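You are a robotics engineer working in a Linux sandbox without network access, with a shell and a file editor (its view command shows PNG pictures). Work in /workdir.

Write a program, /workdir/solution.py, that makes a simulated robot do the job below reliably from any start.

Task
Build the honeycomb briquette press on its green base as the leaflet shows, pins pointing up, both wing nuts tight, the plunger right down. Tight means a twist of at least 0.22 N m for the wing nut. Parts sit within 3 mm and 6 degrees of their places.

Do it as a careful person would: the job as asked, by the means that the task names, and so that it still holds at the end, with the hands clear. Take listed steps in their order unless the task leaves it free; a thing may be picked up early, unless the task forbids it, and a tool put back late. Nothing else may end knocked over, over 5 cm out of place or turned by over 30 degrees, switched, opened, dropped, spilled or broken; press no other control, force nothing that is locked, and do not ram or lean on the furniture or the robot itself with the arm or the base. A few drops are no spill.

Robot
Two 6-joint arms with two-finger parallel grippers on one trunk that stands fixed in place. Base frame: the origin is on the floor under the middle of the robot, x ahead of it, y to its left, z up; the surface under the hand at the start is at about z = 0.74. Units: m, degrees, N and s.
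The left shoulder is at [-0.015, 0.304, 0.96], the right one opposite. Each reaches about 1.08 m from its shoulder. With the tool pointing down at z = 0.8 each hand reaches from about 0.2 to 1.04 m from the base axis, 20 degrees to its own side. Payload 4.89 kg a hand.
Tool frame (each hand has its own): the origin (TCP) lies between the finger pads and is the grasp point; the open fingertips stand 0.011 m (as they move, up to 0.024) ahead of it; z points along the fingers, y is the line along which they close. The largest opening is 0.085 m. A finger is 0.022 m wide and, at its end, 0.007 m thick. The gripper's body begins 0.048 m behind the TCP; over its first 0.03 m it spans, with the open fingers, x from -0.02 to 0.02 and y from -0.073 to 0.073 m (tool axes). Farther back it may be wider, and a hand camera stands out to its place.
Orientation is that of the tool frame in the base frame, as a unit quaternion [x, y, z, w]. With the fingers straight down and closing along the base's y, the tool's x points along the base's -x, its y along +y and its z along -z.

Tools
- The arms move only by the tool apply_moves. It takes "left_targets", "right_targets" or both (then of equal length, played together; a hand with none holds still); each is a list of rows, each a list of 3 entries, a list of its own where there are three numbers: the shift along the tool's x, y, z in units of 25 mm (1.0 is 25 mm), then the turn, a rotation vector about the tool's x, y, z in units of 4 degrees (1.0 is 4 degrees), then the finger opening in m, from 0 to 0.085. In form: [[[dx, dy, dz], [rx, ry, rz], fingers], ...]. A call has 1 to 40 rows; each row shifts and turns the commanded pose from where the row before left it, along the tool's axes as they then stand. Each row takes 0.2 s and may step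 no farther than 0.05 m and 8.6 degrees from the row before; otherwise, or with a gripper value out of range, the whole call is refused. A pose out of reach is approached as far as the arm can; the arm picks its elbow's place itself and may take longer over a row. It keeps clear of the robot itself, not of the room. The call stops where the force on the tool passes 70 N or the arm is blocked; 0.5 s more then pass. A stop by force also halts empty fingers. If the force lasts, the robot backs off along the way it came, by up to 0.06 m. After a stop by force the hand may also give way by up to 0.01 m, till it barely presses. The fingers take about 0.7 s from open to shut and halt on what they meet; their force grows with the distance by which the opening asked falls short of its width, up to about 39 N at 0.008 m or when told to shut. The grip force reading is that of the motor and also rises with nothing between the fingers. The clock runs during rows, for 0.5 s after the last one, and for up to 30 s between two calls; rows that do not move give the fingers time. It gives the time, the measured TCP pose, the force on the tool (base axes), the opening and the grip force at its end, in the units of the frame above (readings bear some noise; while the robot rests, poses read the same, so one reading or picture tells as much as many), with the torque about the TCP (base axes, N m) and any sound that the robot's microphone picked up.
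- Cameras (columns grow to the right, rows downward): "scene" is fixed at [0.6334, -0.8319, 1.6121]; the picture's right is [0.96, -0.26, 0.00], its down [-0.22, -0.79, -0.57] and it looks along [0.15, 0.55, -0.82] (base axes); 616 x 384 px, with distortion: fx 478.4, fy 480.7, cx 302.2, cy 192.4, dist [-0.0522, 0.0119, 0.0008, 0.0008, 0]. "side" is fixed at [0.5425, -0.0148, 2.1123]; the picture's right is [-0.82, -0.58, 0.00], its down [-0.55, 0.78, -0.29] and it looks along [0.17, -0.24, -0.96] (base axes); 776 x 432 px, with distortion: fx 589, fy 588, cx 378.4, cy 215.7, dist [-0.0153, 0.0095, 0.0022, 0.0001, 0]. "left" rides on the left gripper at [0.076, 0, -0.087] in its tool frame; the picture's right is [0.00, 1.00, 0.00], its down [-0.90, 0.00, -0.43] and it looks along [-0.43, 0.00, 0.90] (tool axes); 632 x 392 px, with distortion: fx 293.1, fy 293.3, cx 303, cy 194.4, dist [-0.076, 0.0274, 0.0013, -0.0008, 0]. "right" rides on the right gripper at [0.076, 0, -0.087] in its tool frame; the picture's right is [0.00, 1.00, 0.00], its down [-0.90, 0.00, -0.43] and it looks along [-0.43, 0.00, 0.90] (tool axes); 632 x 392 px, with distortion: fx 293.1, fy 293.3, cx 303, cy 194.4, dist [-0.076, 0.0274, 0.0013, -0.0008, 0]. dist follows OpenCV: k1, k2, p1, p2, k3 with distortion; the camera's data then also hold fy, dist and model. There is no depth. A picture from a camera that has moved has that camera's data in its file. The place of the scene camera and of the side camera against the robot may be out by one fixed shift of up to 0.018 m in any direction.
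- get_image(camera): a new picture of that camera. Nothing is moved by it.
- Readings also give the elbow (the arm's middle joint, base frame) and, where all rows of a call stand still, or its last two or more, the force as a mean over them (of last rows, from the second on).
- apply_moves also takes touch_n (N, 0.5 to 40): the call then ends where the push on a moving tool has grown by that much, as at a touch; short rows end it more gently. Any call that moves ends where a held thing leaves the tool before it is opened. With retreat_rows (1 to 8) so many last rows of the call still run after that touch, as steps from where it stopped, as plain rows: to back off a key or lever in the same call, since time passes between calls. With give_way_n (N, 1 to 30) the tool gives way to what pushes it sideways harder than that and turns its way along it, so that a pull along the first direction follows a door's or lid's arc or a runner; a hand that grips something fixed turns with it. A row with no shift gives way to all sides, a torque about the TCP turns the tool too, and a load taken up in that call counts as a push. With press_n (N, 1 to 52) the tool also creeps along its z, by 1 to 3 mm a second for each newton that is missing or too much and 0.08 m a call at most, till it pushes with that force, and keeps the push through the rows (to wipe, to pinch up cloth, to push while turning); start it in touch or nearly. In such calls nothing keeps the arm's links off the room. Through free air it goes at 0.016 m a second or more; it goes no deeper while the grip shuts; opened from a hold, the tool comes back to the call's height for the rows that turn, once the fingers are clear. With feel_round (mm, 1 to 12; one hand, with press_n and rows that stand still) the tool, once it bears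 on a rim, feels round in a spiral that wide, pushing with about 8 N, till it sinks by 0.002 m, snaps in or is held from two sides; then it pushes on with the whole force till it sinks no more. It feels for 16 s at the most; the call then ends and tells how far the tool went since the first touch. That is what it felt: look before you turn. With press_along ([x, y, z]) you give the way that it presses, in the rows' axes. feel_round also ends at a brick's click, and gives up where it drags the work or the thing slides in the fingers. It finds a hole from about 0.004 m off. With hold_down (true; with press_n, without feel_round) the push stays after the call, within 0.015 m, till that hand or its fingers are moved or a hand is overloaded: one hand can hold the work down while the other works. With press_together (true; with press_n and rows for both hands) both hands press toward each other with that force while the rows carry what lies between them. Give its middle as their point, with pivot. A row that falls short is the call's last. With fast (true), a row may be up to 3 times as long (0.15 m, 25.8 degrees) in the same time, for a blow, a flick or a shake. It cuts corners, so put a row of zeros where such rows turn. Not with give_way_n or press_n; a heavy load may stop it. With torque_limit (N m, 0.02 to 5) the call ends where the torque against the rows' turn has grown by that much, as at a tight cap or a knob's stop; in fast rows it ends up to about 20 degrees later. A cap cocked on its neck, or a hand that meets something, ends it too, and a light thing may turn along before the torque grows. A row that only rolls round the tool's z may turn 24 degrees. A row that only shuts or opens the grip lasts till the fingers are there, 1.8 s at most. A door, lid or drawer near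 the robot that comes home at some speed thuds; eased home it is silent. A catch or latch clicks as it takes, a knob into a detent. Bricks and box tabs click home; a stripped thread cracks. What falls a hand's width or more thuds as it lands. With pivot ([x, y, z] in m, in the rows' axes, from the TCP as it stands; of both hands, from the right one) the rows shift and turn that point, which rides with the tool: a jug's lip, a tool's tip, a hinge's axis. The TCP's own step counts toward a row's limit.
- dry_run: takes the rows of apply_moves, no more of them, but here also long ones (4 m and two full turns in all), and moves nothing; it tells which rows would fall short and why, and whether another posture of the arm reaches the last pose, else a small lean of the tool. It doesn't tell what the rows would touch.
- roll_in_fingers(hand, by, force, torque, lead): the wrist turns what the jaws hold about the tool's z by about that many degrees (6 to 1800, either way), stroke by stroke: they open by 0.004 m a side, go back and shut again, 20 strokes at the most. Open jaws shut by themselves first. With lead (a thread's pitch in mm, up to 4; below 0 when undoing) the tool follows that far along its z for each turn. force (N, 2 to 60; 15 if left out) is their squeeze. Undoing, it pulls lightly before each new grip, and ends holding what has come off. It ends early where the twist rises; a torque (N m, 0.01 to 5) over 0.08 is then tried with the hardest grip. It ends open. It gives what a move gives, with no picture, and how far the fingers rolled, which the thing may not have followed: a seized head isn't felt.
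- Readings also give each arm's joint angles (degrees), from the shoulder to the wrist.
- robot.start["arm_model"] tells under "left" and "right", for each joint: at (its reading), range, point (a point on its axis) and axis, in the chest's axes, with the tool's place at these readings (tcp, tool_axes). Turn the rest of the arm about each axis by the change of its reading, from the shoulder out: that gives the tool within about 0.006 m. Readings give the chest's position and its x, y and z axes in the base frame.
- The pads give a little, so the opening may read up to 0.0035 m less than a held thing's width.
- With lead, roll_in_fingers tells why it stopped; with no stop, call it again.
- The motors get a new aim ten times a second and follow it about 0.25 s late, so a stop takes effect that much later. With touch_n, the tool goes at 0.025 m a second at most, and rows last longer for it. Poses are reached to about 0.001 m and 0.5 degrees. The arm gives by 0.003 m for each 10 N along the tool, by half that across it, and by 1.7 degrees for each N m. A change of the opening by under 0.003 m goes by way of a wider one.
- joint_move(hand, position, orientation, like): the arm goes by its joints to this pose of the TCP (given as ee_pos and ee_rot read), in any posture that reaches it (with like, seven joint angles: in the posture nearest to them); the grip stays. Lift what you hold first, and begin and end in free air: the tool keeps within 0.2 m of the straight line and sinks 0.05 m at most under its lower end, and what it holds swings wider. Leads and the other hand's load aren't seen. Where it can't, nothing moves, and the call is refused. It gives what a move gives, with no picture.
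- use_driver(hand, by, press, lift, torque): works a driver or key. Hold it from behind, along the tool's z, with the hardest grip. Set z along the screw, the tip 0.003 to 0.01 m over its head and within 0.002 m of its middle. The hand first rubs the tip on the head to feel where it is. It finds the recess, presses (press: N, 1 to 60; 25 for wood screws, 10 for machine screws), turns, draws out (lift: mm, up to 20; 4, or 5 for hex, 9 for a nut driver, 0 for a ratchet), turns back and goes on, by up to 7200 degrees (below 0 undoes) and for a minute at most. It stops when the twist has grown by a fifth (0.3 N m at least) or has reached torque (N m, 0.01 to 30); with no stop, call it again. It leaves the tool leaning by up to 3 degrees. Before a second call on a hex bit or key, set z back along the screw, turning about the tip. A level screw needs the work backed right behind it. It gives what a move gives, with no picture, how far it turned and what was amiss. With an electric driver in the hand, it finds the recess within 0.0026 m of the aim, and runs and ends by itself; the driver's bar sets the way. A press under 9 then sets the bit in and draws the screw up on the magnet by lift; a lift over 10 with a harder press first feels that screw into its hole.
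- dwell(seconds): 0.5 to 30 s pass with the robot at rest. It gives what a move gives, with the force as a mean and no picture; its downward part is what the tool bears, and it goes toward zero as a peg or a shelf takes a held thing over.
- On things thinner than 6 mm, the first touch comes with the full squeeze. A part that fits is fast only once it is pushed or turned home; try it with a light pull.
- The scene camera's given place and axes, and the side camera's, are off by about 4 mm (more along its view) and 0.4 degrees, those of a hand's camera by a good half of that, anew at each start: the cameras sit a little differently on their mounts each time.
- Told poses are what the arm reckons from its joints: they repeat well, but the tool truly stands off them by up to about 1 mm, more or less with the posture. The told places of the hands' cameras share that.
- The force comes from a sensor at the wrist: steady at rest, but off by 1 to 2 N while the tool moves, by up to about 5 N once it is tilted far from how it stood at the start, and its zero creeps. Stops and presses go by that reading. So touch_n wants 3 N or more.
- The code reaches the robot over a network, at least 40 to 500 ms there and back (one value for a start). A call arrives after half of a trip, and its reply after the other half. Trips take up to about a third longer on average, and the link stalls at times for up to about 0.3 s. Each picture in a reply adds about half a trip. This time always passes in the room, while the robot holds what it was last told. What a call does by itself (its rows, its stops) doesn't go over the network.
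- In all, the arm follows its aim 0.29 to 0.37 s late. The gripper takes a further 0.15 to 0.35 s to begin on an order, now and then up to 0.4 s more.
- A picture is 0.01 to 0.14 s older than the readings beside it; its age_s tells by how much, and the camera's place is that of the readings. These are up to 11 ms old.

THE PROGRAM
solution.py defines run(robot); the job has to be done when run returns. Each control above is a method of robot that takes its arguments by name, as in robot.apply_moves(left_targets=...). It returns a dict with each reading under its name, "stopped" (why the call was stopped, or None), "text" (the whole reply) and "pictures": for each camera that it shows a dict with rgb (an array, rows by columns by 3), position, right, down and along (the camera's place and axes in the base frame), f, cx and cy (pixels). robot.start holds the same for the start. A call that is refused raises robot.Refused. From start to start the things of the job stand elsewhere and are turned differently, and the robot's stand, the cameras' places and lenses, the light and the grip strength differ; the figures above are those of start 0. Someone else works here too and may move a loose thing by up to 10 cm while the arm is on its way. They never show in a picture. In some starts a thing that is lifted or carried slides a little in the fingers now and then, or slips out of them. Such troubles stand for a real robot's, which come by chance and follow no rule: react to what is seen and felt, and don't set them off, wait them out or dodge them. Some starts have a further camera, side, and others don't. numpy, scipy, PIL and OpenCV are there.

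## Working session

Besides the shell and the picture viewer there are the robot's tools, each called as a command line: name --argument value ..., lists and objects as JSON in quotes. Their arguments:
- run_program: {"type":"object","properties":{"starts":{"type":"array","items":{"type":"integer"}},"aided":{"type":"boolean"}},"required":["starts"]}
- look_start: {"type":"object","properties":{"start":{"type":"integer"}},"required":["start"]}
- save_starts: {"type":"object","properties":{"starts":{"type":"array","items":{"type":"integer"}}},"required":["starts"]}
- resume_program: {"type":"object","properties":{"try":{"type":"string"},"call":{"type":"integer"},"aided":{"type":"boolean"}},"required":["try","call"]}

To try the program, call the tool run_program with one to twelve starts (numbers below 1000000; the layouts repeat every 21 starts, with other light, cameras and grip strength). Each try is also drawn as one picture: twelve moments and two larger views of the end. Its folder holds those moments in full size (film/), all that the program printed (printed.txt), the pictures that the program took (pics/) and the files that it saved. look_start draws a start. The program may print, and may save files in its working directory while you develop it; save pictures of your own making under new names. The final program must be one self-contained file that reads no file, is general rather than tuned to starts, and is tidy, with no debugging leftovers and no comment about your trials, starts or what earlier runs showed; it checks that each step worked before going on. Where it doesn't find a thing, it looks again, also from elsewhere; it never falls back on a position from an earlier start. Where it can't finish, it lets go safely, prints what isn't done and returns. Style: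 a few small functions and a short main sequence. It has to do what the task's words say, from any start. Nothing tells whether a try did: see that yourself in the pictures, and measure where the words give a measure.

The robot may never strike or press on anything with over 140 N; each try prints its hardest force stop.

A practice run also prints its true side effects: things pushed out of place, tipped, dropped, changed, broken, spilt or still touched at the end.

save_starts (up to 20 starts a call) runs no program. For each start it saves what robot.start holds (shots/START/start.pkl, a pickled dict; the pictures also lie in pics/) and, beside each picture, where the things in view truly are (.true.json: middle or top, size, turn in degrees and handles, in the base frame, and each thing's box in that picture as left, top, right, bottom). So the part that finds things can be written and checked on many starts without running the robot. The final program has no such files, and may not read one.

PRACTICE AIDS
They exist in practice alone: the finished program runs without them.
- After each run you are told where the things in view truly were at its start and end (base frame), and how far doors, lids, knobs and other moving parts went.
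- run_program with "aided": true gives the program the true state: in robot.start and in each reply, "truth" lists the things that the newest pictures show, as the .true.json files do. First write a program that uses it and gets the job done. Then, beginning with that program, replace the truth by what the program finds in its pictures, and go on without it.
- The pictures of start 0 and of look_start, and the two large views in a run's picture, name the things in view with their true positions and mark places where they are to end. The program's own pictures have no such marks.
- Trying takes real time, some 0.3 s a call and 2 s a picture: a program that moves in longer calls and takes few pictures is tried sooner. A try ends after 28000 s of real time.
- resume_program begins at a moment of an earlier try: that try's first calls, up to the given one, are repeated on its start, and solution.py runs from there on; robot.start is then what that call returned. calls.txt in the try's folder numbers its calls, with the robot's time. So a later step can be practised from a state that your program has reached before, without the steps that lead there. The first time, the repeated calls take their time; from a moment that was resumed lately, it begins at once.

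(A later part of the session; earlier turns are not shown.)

```bash
cd /workdir; for s in 1 5; do echo "=== $s"; grep -A60 -m1 TROUBLE runs/014_start$s/log.txt | grep -v picture| cut -c1-260 | tail -n +8 | head -44; done
```

```text
=== 1
  #90 apply 15  t204.7 [0.8484, -0.3393, 0.9214] F [0.5, 0.0, 0.5] T [-0.01, 0.06, -0.01] w 0.0848 0.1 q6 41.0 
  #92 apply 15  t208.8 [0.8482, -0.3389, 0.9212] F [1.0, 0.0, 0.1] T [-0.01, 0.14, -0.02] w 0.0848 0.0 q6 -48.8 
  #94 apply 15  t212.9 [0.8492, -0.3386, 0.9219] F [0.3, -0.2, 0.6] T [0.01, 0.03, -0.01] w 0.0848 0.0 q6 -138.9 
  #96 apply 7  t215.3 [0.8194, -0.3118, 1.0113] F [0.5, -0.9, 0.3] T [0.1, 0.05, -0.02] w 0.0848 0.1 q6 -137.0 
  #98 apply 15  t219.4 [0.8763, -0.3118, 1.0111] F [0.2, 0.5, 0.1] T [-0.09, 0.03, -0.01] w 0.0848 0.1 q6 -47.1 
spot pin 0.6897667740501412 [ 0.6507 -0.2856  0.7453  0.      0.      0.0336]
easiest pin [ 0.6507 -0.2856  0.7453  0.      0.      0.0336] room 0.0070 spare 0.309 roll -3
  #100 apply 13  t227.9 [0.6509, -0.2851, 0.8725] F [0.2, -0.1, 0.2] T [0.01, 0.02, -0.01] w 0.0256 0.0 q6 0.0 
  #101 apply 2  t229.0 [0.6509, -0.2852, 0.8686] F [0.3, -0.3, 0.7] T [0.02, 0.05, -0.03] w 0.0256 0.1 q6 0.0 
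  #102 apply 2  t230.2 [0.6511, -0.285, 0.8645] F [0.5, -1.0, 0.0] T [0.15, 0.07, -0.01] w 0.0256 0.1 q6 0.0 
  #103 apply 2  t231.4 [0.6513, -0.2861, 0.8605] F [0.3, 0.3, 0.5] T [-0.05, 0.03, 0.0] w 0.0256 0.1 q6 -0.1 
before [ 0.6507 -0.2856  0.7453  0.      0.      0.0336]
relook pin [0.4073] [-0.1 -0.8 0.0 | 0.0 0.0 0.1]
  #105 apply 9 {'touch_n': 8} t234.2 [0.6509, -0.2864, 0.83] F [0.1, 0.3, 0.6] T [-0.04, 0.02, 0.0] w 0.0256 0.1 q6 -0.1 
  #106 apply 2  t236.0 [0.6509, -0.2863, 0.83] F [0.3, 0.2, 0.6] T [0.01, 0.02, -0.01] w 0.0116 23.5 q6 -0.1 
easiest pin [ 0.8485 -0.3396  0.7473  0.      0.     74.7535] room 0.0406 spare 0.124 roll 79
  #107 apply 5  t237.8 [0.6509, -0.2872, 0.8599] F [0.6, 0.0, -0.7] T [0.02, 0.1, -0.03] w 0.0116 23.4 q6 -0.1 
  #108 apply 17  t242.0 [0.8484, -0.3388, 0.9215] F [0.7, -0.2, 0.0] T [0.02, 0.09, 0.0] w 0.0116 24.0 q6 -78.5 
in hand pin [0.4105] [-0.0 0.1 -0.0 | 0.2 0.3 0.0] w 0.0116 F [ 0.7 -0.2  0. ] [0.02 0.09 0.  ]
  #110 apply 3  t243.6 [0.8487, -0.3393, 0.8646] F [0.6, -0.3, -0.3] T [0.02, 0.09, -0.01] w 0.0116 23.9 q6 -78.5 
  #111 apply 2  t244.8 [0.8486, -0.3393, 0.8598] F [1.1, 0.0, -0.1] T [0.0, 0.14, -0.02] w 0.0116 23.8 q6 -78.5 
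  #112 apply 2  t246.0 [0.8486, -0.3393, 0.8562] F [0.4, -0.2, -0.1] T [0.02, 0.08, 0.0] w 0.0116 23.3 q6 -78.5 
  #113 apply 32 {'touch_n': 6} t252.4 [0.8486, -0.3394, 0.8319] F [0.4, -0.2, 0.8] T [0.0, 0.05, -0.01] w 0.0116 23.4 q6 -78.5 stopped in row 29 (right hand): TOUCH
lowered [0.1 -0.0 0.1 | 0.2 0.1 0.2] dz -0.1 [ 0.4 -0.2  0.8]
  #114 apply 2  t254.0 [0.8487, -0.3395, 0.8319] F [0.4, -0.1, 0.8] T [0.0, 0.06, -0.03] w 0.016 0.0 q6 -78.7 
  #115 apply 6  t256.0 [0.8483, -0.3394, 0.8816] F [0.8, -0.1, 0.0] T [0.02, 0.09, -0.03] w 0.016 0.1 q6 -78.7 
placed pin [0.3815] [-0.3 -1.0 0.7 | -0.7 0.1 -0.1]
easiest pin [ 0.6761 -0.2653  0.7453  0.      0.     38.5238] room 0.0136 spare 0.280 roll 34
  #117 apply 12  t259.4 [0.6757, -0.2655, 0.8722] F [0.2, -0.1, 0.6] T [0.01, 0.03, -0.01] w 0.0256 0.1 q6 -36.7 
  #118 apply 2  t260.8 [0.6758, -0.2655, 0.8684] F [0.1, -0.1, 0.7] T [-0.02, 0.03, -0.01] w 0.026 0.0 q6 -36.7 
  #119 apply 2  t262.0 [0.6757, -0.2657, 0.8643] F [0.3, 0.0, 0.5] T [0.0, 0.03, 0.0] w 0.026 0.1 q6 -36.7 
  #120 apply 2  t263.2 [0.6759, -0.2657, 0.8602] F [0.2, 0.3, 0.9] T [-0.05, 0.02, 0.0] w 0.026 0.1 q6 -36.7 
before [ 0.6761 -0.2653  0.7453  0.      0.     38.5238]
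relook pin [0.3288] [0.3 -0.3 0.0 | 0.0 0.0 -0.1]
  #122 apply 9 {'touch_n': 8} t266.0 [0.6762, -0.2655, 0.8308] F [0.1, 0.2, 0.5] T [-0.03, 0.01, -0.02] w 0.026 0.1 q6 -36.6 
  #123 apply 2  t267.6 [0.6762, -0.2655, 0.8308] F [0.6, 0.3, 0.8] T [-0.02, 0.03, 0.0] w 0.012 23.8 q6 -36.7 
easiest pin [ 0.8683 -0.3199  0.7473  0.      0.     74.7535] room 0.0056 spare 0.103 roll 78
  #124 apply 5  t269.3 [0.676, -0.265, 0.8604] F [0.2, 0.0, -0.7] T [0.01, 0.02, -0.04] w 0.012 23.8 q6 -36.7 
  #125 apply 15  t273.1 [0.8683, -0.321, 0.9228] F [0.2, -0.1, 0.0] T [0.01, 0.03, -0.03] w 0.012 23.6 q6 -77.5 
in hand pin [0.4153] [1.0 0.2 0.3 | 0.2 -0.3 0.0] w 0.012 F [ 0.2 -0.1  0. ] [ 0.01  0.03 -0.03]
  #127 apply 3  t274.9 [0.868, -0.319, 0.8651] F [0.3, 0.0, -0.6] T [0.01, 0.03, -0.03] w 0.012 23.6 q6 -77.3 
=== 5
  #188 apply 15  t422.9 [0.849, -0.34, 0.9245] F [0.0, 0.3, -0.1] T [-0.08, -0.01, 0.03] w 0.0848 0.0 q6 41.1 
  #190 apply 15  t426.8 [0.849, -0.3403, 0.9234] F [0.2, 0.6, 0.5] T [-0.1, 0.02, 0.02] w 0.0848 0.0 q6 -48.9 
  #192 apply 15  t430.7 [0.8496, -0.3389, 0.9237] F [0.5, 0.1, 0.1] T [-0.02, 0.06, 0.01] w 0.0848 0.0 q6 -138.8 
  #194 apply 8  t433.2 [0.8212, -0.3114, 1.0136] F [0.5, -0.2, 0.2] T [-0.01, 0.04, 0.03] w 0.0848 0.1 q6 -136.8 
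  #196 apply 15  t437.1 [0.8768, -0.3112, 1.014] F [0.1, 0.3, 0.2] T [-0.05, 0.01, 0.02] w 0.0848 0.2 q6 -46.6 
spot pin 0.5687230143447817 [ 1.0638 -0.3381  0.7419  0.      0.     -0.0872]
easiest pin [ 1.0638 -0.3381  0.7419  0.      0.     -0.0872] room 0.0275 spare -0.089 roll 5
  #198 apply 12  t443.4 [0.9397, -0.3225, 0.9786] F [-0.3, -0.3, 0.0] T [0.02, -0.04, 0.02] w 0.026 0.0 q6 -30.0 
TROUBLE pin the hand did not get to its goal
  #199 apply 2  t444.9 [0.9392, -0.3223, 0.979] F [0.3, 0.0, -0.2] T [-0.02, 0.04, 0.01] w 0.0161 0.0 q6 -30.0 
  #200 apply 6  t446.1 [0.9372, -0.3223, 0.9882] F [0.0, 0.4, 0.2] T [-0.07, 0.0, 0.01] w 0.0161 0.1 q6 -30.0 
  #201 apply 13  t447.7 [0.9352, -0.3236, 1.0001] F [0.2, -0.2, 0.3] T [0.0, 0.02, 0.02] w 0.0852 0.0 q6 -30.1 
TROUBLE pin the hand did not get to its goal
  #202 apply 2  t449.9 [0.9353, -0.3236, 1.0] F [0.1, -0.1, -0.1] T [0.0, -0.01, 0.03] w 0.0161 0.0 q6 -30.1 
  #203 apply 6  t451.0 [0.9333, -0.3237, 1.0101] F [0.1, 0.2, -0.1] T [-0.06, 0.01, 0.01] w 0.0161 0.1 q6 -30.1 
  #204 apply 13  t454.3 [0.8781, -0.368, 1.0127] F [0.6, 0.4, 0.0] T [-0.06, 0.07, 0.02] w 0.0848 0.0 q6 38.7 
  #206 apply 15  t458.2 [0.8208, -0.3673, 1.0132] F [0.5, 0.0, 0.3] T [-0.02, 0.06, 0.03] w 0.0848 0.1 q6 128.7 
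  #208 apply 7  t460.5 [0.849, -0.3392, 0.9239] F [0.0, 0.1, 0.1] T [-0.04, 0.0, 0.01] w 0.0848 0.2 q6 130.9 
  #210 apply 15  t464.4 [0.8489, -0.3393, 0.9239] F [0.0, 0.4, 0.5] T [-0.07, -0.01, 0.01] w 0.0848 0.1 q6 41.1 
  #212 apply 15  t468.4 [0.8488, -0.3393, 0.9236] F [0.1, 0.0, -0.2] T [-0.02, -0.01, 0.02] w 0.0848 0.0 q6 -49.0 
  #214 apply 15  t472.3 [0.8488, -0.3393, 0.9237] F [0.0, -0.1, 0.2] T [-0.01, -0.01, 0.02] w 0.0848 0.0 q6 -139.1 
  #216 apply 8  t474.8 [0.8207, -0.3107, 1.0139] F [0.3, -0.1, 0.2] T [0.02, 0.04, 0.01] w 0.0848 0.1 q6 -137.0 
  #218 apply 15  t478.7 [0.8772, -0.3106, 1.0137] F [-0.3, 0.2, 0.1] T [-0.05, -0.06, 0.0] w 0.0848 0.0 q6 -46.9 
spot pin 0.5885052243000766 [ 1.0549 -0.3394  0.7419  0.      0.     -0.0397]
easiest pin [ 1.0549 -0.3394  0.7419  0.      0.     -0.0397] room 0.0275 spare -0.080 roll 5
  #220 apply 12  t485.6 [0.9391, -0.3219, 0.9796] F [0.1, -0.2, 0.0] T [-0.01, 0.01, 0.03] w 0.026 0.1 q6 -30.3 
TROUBLE pin the hand did not get to its goal
  #221 apply 2  t487.1 [0.9391, -0.3219, 0.9796] F [0.2, -0.1, -0.1] T [-0.01, 0.02, 0.03] w 0.0161 0.1 q6 -30.3 
  #222 apply 7  t488.2 [0.9378, -0.3219, 0.9879] F [0.4, -0.3, -0.4] T [0.02, 0.07, 0.0] w 0.0161 0.0 q6 -30.3 
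Traceback (most recent call last):
  File "solution.py", line 875, in run
    try: _run(_Spy(robot))
         ~~~~^^^^^^^^^^^^^
  File "solution.py", line 830, in run
    install(bench, pin, BY_SHANK, [base @ pose(*hole[:2], -0.014, yaw)])
    ~~~~~~~^^^^^^^^^^^^^^^^^^^^^^^^^^^^^^^^^^^^^^^^^^^^^^^^^^^^^^^^^^^^^
  File "solution.py", line 732, in install
    raise Trouble(f"the {thing.part.name} could not be set in place")
```

```bash
cd /workdir; grep -n "TROUBLE\|LOST\|spot pin\|left the tool" runs/014_start{0,1,5,7,17}/log.txt | cut -c1-250; echo; grep -B7 -A3 "LOST" runs/014_start1/log.txt | tail -11 | cut -c1-250;  grep -B7 -A3 "LOST" runs/014_start0/log.txt | cut -c1-250; for s in 1 5 7 17; do echo == $s; grep "^in hand\|^lowered\|^felt\|^tight\|^base\|^placed" runs/014_start$s/log.txt | grep -v "placed pin" | cut -c1-110; done
```

```text
runs/014_start0/log.txt:380:  #278 apply 29  t640.0 [0.8025, -0.4813, 0.9329] F [0.4, -0.2, -0.8] T [-0.04, 0.02, -0.02] w 0.0 31.3 q6 5.4 heard: thud stopped in row 20 (right hand): the held thing left the tool; the commanded pose is now the measure
runs/014_start0/log.txt:381:TROUBLE wing nut the hand did not get to its goal
runs/014_start0/log.txt:382:LOST wing nut [   0.8025   -0.4813    0.9329  -31.9798 -176.787    -0.    ]
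runs/014_start1/log.txt:116:  #81 apply 5  t186.2 [0.6501, -0.2866, 0.86] F [0.7, 0.2, 0.3] T [-0.02, 0.11, -0.01] w 0.0 17.6 q6 -38.8 stopped in row 5 (right hand): the held thing left the tool; the commanded pose is now the measured one
runs/014_start1/log.txt:117:TROUBLE pin it did not come up
runs/014_start1/log.txt:118:LOST pin [   0.6501   -0.2866    0.86     59.5592 -169.8607   -0.1799]
runs/014_start1/log.txt:137:spot pin 0.6897667740501412 [ 0.6507 -0.2856  0.7453  0.      0.      0.0336]
runs/014_start1/log.txt:294:  #210 apply 14  t429.5 [0.8693, -0.3332, 0.9814] F [-0.2, 0.9, 0.6] T [-0.14, -0.03, -0.02] w 0.0 19.4 q6 -76.2 heard: thud stopped in row 13 (right hand): the held thing left the tool; the commanded pose is now the measu
runs/014_start1/log.txt:295:TROUBLE pin the hand did not get to its goal
runs/014_start1/log.txt:296:LOST pin [   0.8693   -0.3332    0.9814 -106.621   144.7384    0.5394]
runs/014_start1/log.txt:315:spot pin 0.5969297802740212 [ 0.6153  0.0537  0.7393  0.      0.     -0.    ]
runs/014_start1/log.txt:318:TROUBLE pin the hand did not get to its goal
runs/014_start1/log.txt:337:spot pin 0.5628265669548262 [0.6347 0.0229 0.7453 0.     0.     0.0417]
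runs/014_start1/log.txt:340:TROUBLE pin the hand did not get to its goal
runs/014_start1/log.txt:344:TROUBLE pin the hand did not get to its goal
runs/014_start5/log.txt:256:  #179 apply 5  t404.8 [0.7683, -0.1291, 0.8626] F [0.3, 0.0, -0.4] T [-0.02, 0.04, -0.01] w 0.0 26.2 q6 -34.6 stopped in row 5 (right hand): the held thing left the tool; the commanded pose is now the measured one
runs/014_start5/log.txt:257:TROUBLE pin it did not come up
runs/014_start5/log.txt:258:LOST pin [   0.7683   -0.1291    0.8626   71.6197 -165.0131    0.1799]
runs/014_start5/log.txt:277:spot pin 0.5687230143447817 [ 1.0638 -0.3381  0.7419  0.      0.     -0.0872]
runs/014_start5/log.txt:280:TROUBLE pin the hand did not get to its goal
runs/014_start5/log.txt:284:TROUBLE pin the hand did not get to its goal
runs/014_start5/log.txt:303:spot pin 0.5885052243000766 [ 1.0549 -0.3394  0.7419  0.      0.     -0.0397]
runs/014_start5/log.txt:306:TROUBLE pin the hand did not get to its goal
runs/014_start17/log.txt:135:  #95 apply 16  t221.7 [0.6719, -0.278, 0.8613] F [0.4, -0.3, 0.8] T [0.02, 0.04, 0.01] w 0.0 34.7 q6 -20.4 stopped in row 2 (right hand): the held thing left the tool; the commanded pose is now the measured one
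runs/014_start17/log.txt:136:TROUBLE pin the hand did not get to its goal
runs/014_start17/log.txt:137:LOST pin [  0.6719  -0.278    0.8613 -33.0965 176.8145   0.1799]
runs/014_start17/log.txt:156:spot pin 0.6432986912223144 [ 0.6699 -0.2777  0.7455  0.      0.      0.8697]
runs/014_start17/log.txt:446:TROUBLE collar it is no longer there

relook pin [0.3662] [-0.2 0.1 0.0 | 0.0 0.0 0.1]
  #207 apply 9 {'touch_n': 8} t423.1 [0.8011, -0.1653, 0.8302] F [0.3, 0.1, 0.6] T [0.0, 0.02, -0.02] w 0.026 0.2 q6 -30.6 
  #208 apply 2  t424.6 [0.8011, -0.1653, 0.8303] F [0.2, 0.2, 0.6] T [-0.02, 0.01, -0.01] w 0.012 23.2 q6 -30.6 
easiest pin [ 0.8755 -0.3469  0.7473  0.      0.     74.7535] room 0.0007 spare 0.097 roll 80
  #209 apply 5  t426.4 [0.8009, -0.1653, 0.8599] F [0.1, -0.2, -0.9] T [0.03, 0.01, -0.04] w 0.012 24.2 q6 -30.6 
  #210 apply 14  t429.5 [0.8693, -0.3332, 0.9814] F [-0.2, 0.9, 0.6] T [-0.14, -0.03, -0.02] w 0.0 19.4 q6 -76.2 heard: thud stopped in row 13 (right hand): the held thing left the tool; the commanded pose is now the measured one
TROUBLE pin the hand did not get to its goal
LOST pin [   0.8693   -0.3332    0.9814 -106.621   144.7384    0.5394]
  #211 apply 2  t431.1 [0.87, -0.3341, 0.9801] F [0.7, 0.0, 0.0] T [-0.01, 0.09, -0.04] w 0.016 0.0 q6 -76.1 
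  #212 apply 7  t433.2 [0.8701, -0.334, 1.0293] F [0.1, -0.4, 0.7] T [0.06, 0.02, -0.02] w 0.016 0.1 q6 -76.1 
  #213 apply 18  t437.6 [0.8763, -0.3692, 1.0115] F [0.5, 0.4, -0.1] T [-0.07, 0.09, -0.02] w 0.0852 0.1 q6 39.3 
relook wing nut [0.5592] [0.8 0.0 0.0 | 0.0 0.0 -0.7]
  #275 apply 9 {'touch_n': 8} t631.9 [0.887, -0.5538, 0.7807] F [-0.1, -0.2, -0.3] T [-0.02, -0.05, 0.0] w 0.0141 0.1 q6 100.6 
  #276 apply 2  t633.7 [0.887, -0.5538, 0.7807] F [-0.2, -0.4, -0.4] T [0.01, -0.03, 0.01] w 0.0046 35.9 q6 100.6 
easiest wing nut [ 0.7507 -0.437   0.7735  0.      0.     38.592 ] room 0.0161 spare 0.226 roll 50
  #277 apply 5  t635.5 [0.887, -0.554, 0.8107] F [0.0, 0.4, -0.6] T [-0.09, -0.02, -0.03] w 0.0046 36.2 q6 100.6 
  #278 apply 29  t640.0 [0.8025, -0.4813, 0.9329] F [0.4, -0.2, -0.8] T [-0.04, 0.02, -0.02] w 0.0 31.3 q6 5.4 heard: thud stopped in row 20 (right hand): the held thing left the tool; the commanded pose is now the measured one
TROUBLE wing nut the hand did not get to its goal
LOST wing nut [   0.8025   -0.4813    0.9329  -31.9798 -176.787    -0.    ]
  #279 apply 2  t641.6 [0.8023, -0.4813, 0.9344] F [-0.3, 0.4, -0.1] T [-0.09, -0.09, -0.02] w 0.0099 0.0 q6 5.9 
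  #280 apply 7  t643.8 [0.8022, -0.4812, 0.9849] F [-0.1, -0.4, -1.0] T [0.04, -0.03, -0.03] w 0.0099 0.1 q6 5.9 
  #281 apply 7  t646.1 [0.841, -0.4026, 1.0121] F [-0.6, 0.1, -0.6] T [-0.06, -0.12, 0.0] w 0.0847 0.0 q6 36.5 
== 1
base [ 0.8485 -0.3396  0.7613  0.      0.     44.7535] [ 0.0002 -0.002   0.0052 -0.1264  0.001   0.3136]
in hand wing nut [0.6512] [0.5 0.7 0.0 | -0.0 -0.8 -0.0] w 0.0044 F [ 0.1  0.2 -0.4] [-0.04  0.03  0.01]
lowered [0.0 0.4 0.2 | 0.2 0.1 -0.1] dz -0.2 [0.  0.3 1.3]
placed wing nut [0.548] [0.2 0.0 -0.9 | -0.6 -0.6 0.7]
in hand wing nut [0.662] [-0.0 -0.2 0.1 | -0.1 0.1 -0.1] w 0.036 F [0.3 0.4 0. ] [-0.05  0.03 -0.02]
lowered [-0.1 0.0 -0.0 | 0.3 -0.0 0.1] dz 0.0 [0.2 0.3 1. ]
placed wing nut [0.6618] [-0.1 -1.0 -1.2 | 0.1 0.2 0.3]
in hand lifting plate [0.8705] [-0.5 0.1 -0.2 | 0.1 -0.3 0.2] w 0.032 F [ 0.3  0.  -1.8] [ 0.06 -0.03 -0.03]
lowered [-0.4 -0.3 -8.4 | 0.0 0.1 0.0] dz 8.4 [-0.2  0.4  0.6]
felt [-0.7 0.9 0.1 | 0.0 2.7 -0.3] dz -0.1 [0.1 0.5 1.3]
lowered [-0.7 1.1 0.3 | 0.1 2.8 -0.3] dz -0.3 [-1.  -0.1  1.2]
placed lifting plate [0.8677] [-0.2 1.0 -0.4 | 0.1 -0.3 -0.0]
in hand pin [0.4105] [-0.0 0.1 -0.0 | 0.2 0.3 0.0] w 0.0116 F [ 0.7 -0.2  0. ] [0.02 0.09 0.  ]
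lowered [0.1 -0.0 0.1 | 0.2 0.1 0.2] dz -0.1 [ 0.4 -0.2  0.8]
in hand pin [0.4153] [1.0 0.2 0.3 | 0.2 -0.3 0.0] w 0.012 F [ 0.2 -0.1  0. ] [ 0.01  0.03 -0.03]
lowered [-0.1 -0.3 0.3 | 0.0 0.4 0.1] dz -0.3 [ 0.5 -0.2  0.7]
in hand pin [0.4246] [0.2 -0.0 0.1 | -0.1 0.5 -0.0] w 0.012 F [ 0.5 -0.4 -0.1] [ 0.05  0.06 -0.02]
lowered [0.2 0.3 0.3 | -0.2 0.0 -0.3] dz -0.3 [0.9 0.1 0.8]
in hand pin [0.2843] [0.6 0.2 0.2 | 0.1 0.9 -0.0] w 0.012 F [0.5 0.4 0.2] [-0.04  0.05  0.  ]
lowered [-0.7 -0.1 0.4 | -0.1 0.0 0.0] dz -0.4 [ 0.2 -0.2  1.1]
in hand pin [0.3226] [0.1 -0.2 0.1 | 0.1 0.4 -0.0] w 0.012 F [ 0.4  0.3 -0.1] [-0.05  0.04 -0.01]
lowered [-0.7 -0.2 0.0 | -0.1 0.0 0.1] dz -0.0 [0.2 0.3 0.9]
in hand pin [0.3622] [0.4 0.0 0.2 | -0.0 0.1 0.0] w 0.012 F [ 0.2 -0.3 -0.5] [0.06 0.02 0.  ]
lowered [-0.4 0.5 -0.0 | 0.2 -0.1 0.2] dz 0.0 [0.6 0.3 1.1]
== 5
base [ 0.8489 -0.3394  0.7639  0.      0.     44.9007] [ 0.0001 -0.0003 -0.001  -0.0602  0.0452  0.0276]
in hand wing nut [0.583] [-0.6 0.3 -0.0 | -0.0 -0.1 -0.0] w 0.0043 F [0.3 0.3 0.2] [-0.05  0.02  0.02]
lowered [0.5 -0.1 0.2 | -0.1 0.2 0.1] dz -0.2 [0.  0.  1.3]
placed wing nut [0.5528] [-0.1 -0.3 -1.3 | 0.3 0.4 0.3]
in hand lifting plate [0.8661] [0.1 -0.3 -0.2 | 0.1 -0.3 0.0] w 0.0319 F [ 0.4  0.1 -1. ] [ 0.01 -0.04  0.  ]
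lowered [0.1 -0.2 0.1 | -0.1 -0.0 -0.2] dz -0.1 [ 0.5  0.2 -0.3]
placed lifting plate [0.8573] [0.1 0.1 -0.5 | -0.1 -0.6 -0.0]
in hand pin [0.2958] [0.7 0.1 -0.0 | -0.2 1.6 0.0] w 0.0115 F [ 0.3  0.3 -0.4] [-0.07  0.02  0.02]
lowered [-1.1 -0.1 -0.7 | 0.2 0.0 -0.0] dz 0.7 [0.3 0.  0.8]
in hand pin [0.3004] [0.3 -0.2 -0.1 | -0.1 1.8 -0.0] w 0.012 F [ 0.1  0.  -0.1] [-0.03  0.01  0.02]
lowered [-1.2 0.1 -0.5 | 0.2 -0.2 -0.0] dz 0.6 [-0.2  0.5  0.9]
in hand pin [0.3814] [0.2 -0.1 0.1 | 0.3 -0.3 0.0] w 0.012 F [ 0.5  0.1 -0.2] [-0.04  0.06  0.02]
lowered [0.5 0.3 -0.2 | -0.1 0.1 -0.1] dz 0.2 [0.5 0.  1.2]
in hand pin [0.0682] [-0.1 -0.2 -0.0 | -0.4 -0.0 -0.0] w 0.012 F [ 0.   0.2 -0.5] [-0.06  0.    0.  ]
lowered [-0.1 -0.6 -20.1 | 0.2 -0.1 0.2] dz 20.1 [-0.1 -0.4  0.3]
felt [2.1 -2.9 -18.5 | -0.1 -0.2 0.6] dz 18.5 [1.3 0.3 6.6]
lowered [3.2 -2.7 -18.5 | -0.1 -0.2 0.2] dz 18.5 [0.  0.3 0.3]
felt [4.5 -0.3 -16.9 | 0.3 0.2 0.7] dz 16.9 [ 0.3 -2.7  8. ]
lowered [4.4 0.6 -17.1 | -0.0 0.0 0.2] dz 17.1 [0.2 0.1 0.8]
felt [6.2 -1.5 -15.5 | -0.0 -0.1 0.7] dz 15.5 [1.2 0.2 7. ]
in hand pin [0.2815] [0.7 -0.3 0.3 | 0.1 0.4 0.0] w 0.0115 F [ 0.1 -0.3 -0.6] [0.02 0.01 0.01]
lowered [-0.2 -0.4 -15.2 | 0.2 0.3 -0.3] dz 15.3 [-0.2  0.3  1.1]
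felt [-3.3 -1.2 4.9 | -1.8 -0.7 0.2] dz -4.8 [ 0.5 -0.1  0.9]
lowered [-3.4 -1.3 4.9 | -1.8 -0.7 0.2] dz -4.8 [-0.1  0.   2.5]
in hand pin [0.295] [0.6 0.1 0.1 | 0.3 0.8 -0.0] w 0.012 F [ 0.1  0.3 -0.7] [-0.08  0.02  0.03]
lowered [-1.0 0.2 -0.4 | 0.2 -0.1 0.1] dz 0.4 [0.4 0.6 0.9]
in hand pin [0.382] [-0.0 -0.7 -0.0 | -0.5 -0.4 0.0] w 0.012 F [ 0.   0.2 -1.2] [-0.06  0.    0.03]
lowered [0.2 0.0 -0.1 | -0.0 0.1 -0.0] dz 0.1 [0.5 0.8 0.8]
== 7
base [ 0.8132 -0.3744  0.7625  0.      0.     44.9497] [ 0.0019 -0.0006 -0.0013 -0.1869 -0.1741  0.012 ]
in hand wing nut [0.6276] [-0.3 -0.2 0.1 | -0.0 0.5 0.4] w 0.0359 F [-0.1 -0.6 -0.6] [ 0.08 -0.01  0.02]
lowered [-0.0 0.2 0.1 | 0.2 -0.1 -0.1] dz -0.1 [ 0.6 -0.6  0.2]
placed wing nut [0.6316] [0.3 -0.7 -1.0 | 0.1 0.1 -0.2]
in hand lifting plate [0.8659] [-0.5 -0.5 -0.1 | -0.3 -0.3 0.2] w 0.0319 F [ 0.8 -0.9 -1.9] [0.19 0.04 0.01]
lowered [-0.4 -0.1 -0.1 | -0.0 -0.1 -0.0] dz 0.1 [ 0.  -0.2  0.7]
placed lifting plate [0.857] [0.1 0.3 -0.3 | 0.0 -0.6 -0.1]
in hand pin [0.2962] [0.6 -0.0 -0.0 | -0.2 1.3 0.0] w 0.012 F [ 0.1 -0.6 -0.5] [0.09 0.01 0.01]
lowered [-0.6 -0.6 -20.4 | 0.0 0.0 -0.1] dz 20.4 [-0.6 -0.7  0.1]
felt [-3.5 -0.9 0.0 | -0.5 -0.7 -0.0] dz 0.0 [-0.3 -0.3  0.4]
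lowered [-3.5 -1.0 0.2 | -0.6 -0.8 -0.0] dz -0.1 [ 0.4 -1.2  0.4]
in hand pin [0.2286] [1.1 0.5 0.2 | 0.3 1.0 0.0] w 0.012 F [-0.5 -0.6 -0.9] [ 0.09 -0.07  0.01]
lowered [-1.1 0.0 0.1 | 0.2 -0.2 -0.2] dz -0.1 [ 0.3 -0.7 -0.1]
in hand pin [0.3952] [0.4 -0.2 0.1 | -0.0 0.2 -0.0] w 0.012 F [-0.3 -0.5 -0.9] [ 0.07 -0.04  0.  ]
lowered [0.7 -0.3 0.4 | -0.1 -0.1 0.1] dz -0.4 [ 0.3 -0.7  0.9]
in hand pin [0.2903] [0.1 -0.0 0.0 | -0.0 -0.2 0.0] w 0.012 F [ 0.3 -0.1 -0.8] [0.02 0.04 0.  ]
lowered [-0.2 0.0 -0.1 | 0.0 -0.2 0.1] dz 0.1 [ 1.3 -0.9  1.1]
in hand pin [0.2588] [1.6 0.2 0.3 | -0.3 0.9 0.0] w 0.0115 F [-0.5 -0.5 -0.4] [ 0.08 -0.08 -0.02]
lowered [-0.7 -0.2 -19.7 | 0.0 -0.1 0.0] dz 19.7 [ 0.2 -0.2  0.3]
felt [-0.1 1.6 0.6 | 1.3 0.4 0.0] dz -0.6 [-0.7 -0.6  1.2]
lowered [0.2 1.6 0.7 | 1.4 0.5 0.0] dz -0.7 [-0.4 -0.8  0.4]
in hand pin [0.3769] [1.0 0.1 0.2 | -0.0 -0.1 -0.0] w 0.012 F [ 0.3  0.1 -0.1] [-0.01  0.07  0.  ]
lowered [-0.1 0.4 0.2 | -0.1 0.0 -0.1] dz -0.2 [ 0.2 -0.4  0.5]
in hand pin [0.3653] [0.8 -0.4 0.2 | 0.0 -0.5 0.0] w 0.012 F [-0.3 -0.6 -0.5] [ 0.09 -0.04  0.02]
lowered [-0.4 -0.5 0.2 | 0.1 -0.2 -0.2] dz -0.2 [ 0.2 -0.3  1.3]
in hand barrel [0.7358] [-0.2 0.6 0.2 | -0.5 -0.2 0.3] w 0.004 F [-0.3 -0.3 -5.3] [0.21 0.14 0.02]
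lowered [-0.5 -0.5 -2.3 | 0.1 -0.2 0.1] dz 2.3 [ 0.5  1.2 -5.4]
felt [0.7 0.8 -0.0 | 1.5 -0.4 1.8] dz 0.0 [1.8 5.4 2.9]
lowered [0.7 1.0 -0.0 | 1.6 -0.4 1.6] dz 0.0 [ 3.7  3.3 -3.3]
placed barrel [0.7546] [-0.4 0.2 -0.4 | -0.0 0.2 -0.2]
in hand plunger [0.6948] [-0.0 -0.3 -0.3 | -0.0 -0.0 -0.0] w 0.0216 F [-0.1 -0.6 -3.3] [ 0.08 -0.02  0.01]
lowered [-0.1 0.3 -0.4 | -0.0 0.0 -0.2] dz 0.4 [-0.1 -0.3 -2. ]
placed plunger [0.634] [-0.5 -0.2 0.1 | 0.2 0.0 0.1]
in hand wing nut [0.4452] [0.1 0.2 0.0 | 0.0 0.1 -0.0] w 0.0044 F [ 0.7 -0.1  0.2] [ 0.01  0.1  -0.01]
lowered [-0.2 0.0 -7.8 | 0.1 0.1 -0.0] dz 7.8 [ 0.2 -1.1  1.3]
tight 12 dz -0.6
placed wing nut [0.5287] [1.0 -0.1 -1.1 | 0.3 -1.4 1.1]
in hand wing nut [0.4076] [0.1 -0.6 -0.0 | -0.0 -0.1 -0.0] w 0.0044 F [ 0.1 -0.2  0.4] [0.03 0.01 0.  ]
lowered [-0.2 -0.2 -7.4 | 0.0 -0.2 -0.1] dz 7.4 [ 0.6 -0.2  0.8]
tight 12 dz -0.3
placed wing nut [0.5562] [0.4 -0.5 -1.0 | -0.3 0.9 0.9]
in hand collar [0.7002] [-1.2 -0.4 0.5 | -0.7 -0.1 -0.4] w 0.0061 F [ 0.7 -1.   0.4] [ 0.24  0.07 -0.04]
lowered [-0.6 -0.2 -1.5 | 0.1 -0.1 0.1] dz 1.4 [ 0.8 -2.   1.5]
placed collar [0.854] [0.4 -0.7 -0.3 | 0.1 -0.0 0.0]
in hand plunger [0.6149] [-0.2 0.2 0.2 | -0.1 0.2 -0.0] w 0.0216 F [ 1.3 -0.6 -3.3] [0.09 0.18 0.  ]
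lowered [0.4 0.0 -72.3 | -0.1 -0.3 0.2] dz 72.3 [ 0.4 -0.1 -1.4]
felt [-0.4 1.0 -68.7 | -0.2 0.9 -0.9] dz 68.7 [-4.   1.1  7.6]
lowered [-0.7 1.0 -68.8 | -0.4 1.1 0.4] dz 68.8 [-0.2  0.7 -0.4]
felt [-0.4 -0.3 -67.8 | -0.5 0.1 1.2] dz 67.8 [0.2 0.7 4.5]
lowered [-0.8 -0.6 -68.1 | -0.3 0.5 0.7] dz 68.1 [ 0.7 -0.3 -2.7]
felt [-1.4 0.7 -67.0 | -0.4 0.7 -1.3] dz 67.0 [1.9 2.1 3.8]
in hand plunger [0.6003] [0.1 0.2 -1.1 | 1.3 0.3 -0.0] w 0.0216 F [ 1.5 -0.2 -3.7] [ 0.02  0.19 -0.03]
lowered [-0.8 1.6 -71.5 | -0.3 -0.4 -0.1] dz 71.5 [ 1.5 -0.5 -1.9]
felt [1.0 1.1 0.9 | -0.0 -0.2 -3.1] dz -0.9 [ 1.  -1.6  4.9]
lowered [1.2 1.1 0.9 | -0.0 -0.2 -2.5] dz -0.9 [ 1.  -1.1 -2.4]
placed plunger [0.2955] [-0.7 0.2 0.3 | 0.4 0.2 2.3]
== 17
base [ 0.8131 -0.374   0.7615  0.      0.     45.013 ] [ 0.0011  0.0006 -0.0006 -0.0433 -0.1963  0.0798]
in hand wing nut [0.6183] [0.0 -0.5 0.0 | 0.0 -0.8 -0.0] w 0.0044 F [-0.2  0.1  0.3] [-0.02 -0.04  0.01]
lowered [0.2 0.3 -0.1 | 0.0 -0.2 -0.1] dz 0.1 [-0.2 -0.1  1.5]
placed wing nut [0.5474] [0.2 0.1 -0.5 | 0.1 -0.9 0.3]
in hand lifting plate [0.8691] [0.8 0.1 -0.2 | -0.0 -0.2 -0.2] w 0.0319 F [ 0.1  0.3 -1.1] [ 0.03 -0.05  0.02]
lowered [-0.4 -0.5 -2.2 | 0.1 0.7 -0.3] dz 2.2 [ 0.1 -0.1  1.1]
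placed lifting plate [0.866] [0.3 -0.1 -0.2 | -0.1 -0.5 -0.0]
in hand pin [0.3219] [-0.0 1.0 -0.1 | -0.1 0.1 -0.0] w 0.0115 F [-0.4  0.3  0.3] [-0.04 -0.05  0.  ]
lowered [-0.0 0.2 0.1 | -0.1 -0.2 0.0] dz -0.1 [0.1 0.2 1.5]
in hand pin [0.3429] [0.0 0.8 -0.0 | 0.0 0.3 -0.0] w 0.012 F [-0.2 -0.2  0. ] [ 0.03 -0.03  0.02]
lowered [-0.1 -0.0 0.3 | -0.2 0.3 0.1] dz -0.3 [-0.4  0.   1.2]
in hand pin [0.2801] [-1.0 -0.1 -0.2 | -0.0 -0.2 -0.0] w 0.012 F [-0.3 -0.4 -0.1] [ 0.06 -0.05  0.02]
lowered [0.1 0.4 0.1 | 0.1 -0.1 -0.1] dz -0.1 [-0.5 -0.3  1.4]
in hand pin [0.1288] [0.7 0.1 0.1 | 0.3 -0.4 -0.0] w 0.0115 F [-0.3 -0.5 -0.2] [ 0.05 -0.04  0.03]
lowered [0.4 0.1 -3.2 | 0.2 -0.2 -0.1] dz 3.2 [-0.2 -0.1  1.5]
in hand pin [0.25] [1.2 0.6 0.2 | -0.3 0.1 -0.0] w 0.0115 F [ 0.  -0.8  0. ] [0.11 0.   0.02]
lowered [-0.5 0.0 0.4 | -0.0 0.2 -0.0] dz -0.4 [-0.1 -0.7  1.6]
in hand pin [0.4071] [0.4 -0.5 0.1 | -0.1 0.5 -0.0] w 0.012 F [-0.1 -0.8  0.1] [ 0.1  -0.02  0.04]
lowered [0.3 -0.2 -0.1 | -0.2 -0.0 -0.2] dz 0.1 [0.3 0.  1.1]
in hand pin [0.357] [0.0 -0.1 -0.1 | -0.6 0.7 -0.0] w 0.012 F [-0.2 -0.2 -0.2] [ 0.03 -0.03  0.03]
lowered [0.2 0.1 0.3 | -0.2 0.3 0.1] dz -0.3 [-1.1 -1.5  0.9]
in hand barrel [0.7756] [0.3 0.3 0.3 | -0.7 0.3 -0.7] w 0.004 F [ 0.1 -0.5 -5.3] [0.25 0.17 0.02]
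lowered [-0.9 -0.4 -2.4 | -0.1 0.2 -0.0] dz 2.4 [ 0.2 -0.8 -5.3]
felt [1.0 1.5 -0.0 | 1.3 -0.5 -0.3] dz 0.0 [ 2.3  0.9 -2.3]
lowered [1.1 1.6 -0.2 | 1.1 -0.7 -0.2] dz 0.2 [ 0.4 -0.8 -5.4]
placed barrel [0.7515] [-0.6 0.2 -0.4 | -0.4 0.3 -0.4]
in hand wing nut [0.319] [-0.1 0.3 0.0 | 0.0 0.4 0.0] w 0.0044 F [-0.1 -1.   0.3] [ 0.13 -0.02  0.02]
lowered [-0.5 0.2 -7.6 | 0.1 -0.2 -0.0] dz 7.6 [ 0.3 -0.8  1.1]
tight 12 dz 0.0
placed wing nut [0.5033] [0.7 0.3 -1.5 | -0.3 -1.6 0.9]
in hand wing nut [0.3454] [0.3 0.2 0.0 | 0.0 0.5 0.0] w 0.0044 F [-0.2 -1.1  0.3] [ 0.15 -0.03  0.02]
lowered [-0.2 0.4 -7.9 | 0.1 0.0 0.1] dz 7.9 [-0.5 -0.8  0.5]
tight 12 dz -0.3
placed wing nut [0.5186] [0.4 0.2 -1.5 | -0.1 1.6 0.3]
in hand collar [0.3068] [-0.2 -0.5 0.0 | -0.4 -1.6 0.0] w 0.0053 F [-0.8 -0.5 -0.3] [ 0.11 -0.12  0.09]
lowered [0.5 -4.9 -11.7 | 0.2 -0.0 0.3] dz 12.6 [-0.5 -0.5  1.3]
felt [0.4 -0.3 -3.6 | 0.6 -0.3 -0.3] dz 3.3 [-1.  -1.2  1.5]
lowered [-0.1 -0.2 -3.6 | 0.5 -0.3 -0.3] dz 3.2 [-0.9 -0.3  0.7]
placed collar [0.8636] [0.4 -0.9 0.1 | -0.1 0.2 0.0]
in hand plunger [0.5978] [0.4 0.1 0.3 | 0.0 0.2 0.2] w 0.0216 F [ 0.  -1.4 -2.8] [ 0.18 -0.02  0.02]
lowered [0.2 0.2 -72.5 | 0.3 0.1 0.2] dz 72.5 [-0.4 -0.7 -1.1]
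felt [3.5 4.1 -67.8 | 1.8 0.3 -1.4] dz 67.8 [-0.9  0.1  3.3]
lowered [3.1 4.7 -1.1 | 1.1 0.1 -1.4] dz 1.1 [-1.3 -1.2 -1.5]
placed plunger [0.2041] [-0.0 0.5 0.3 | 0.2 -0.3 1.1]
```

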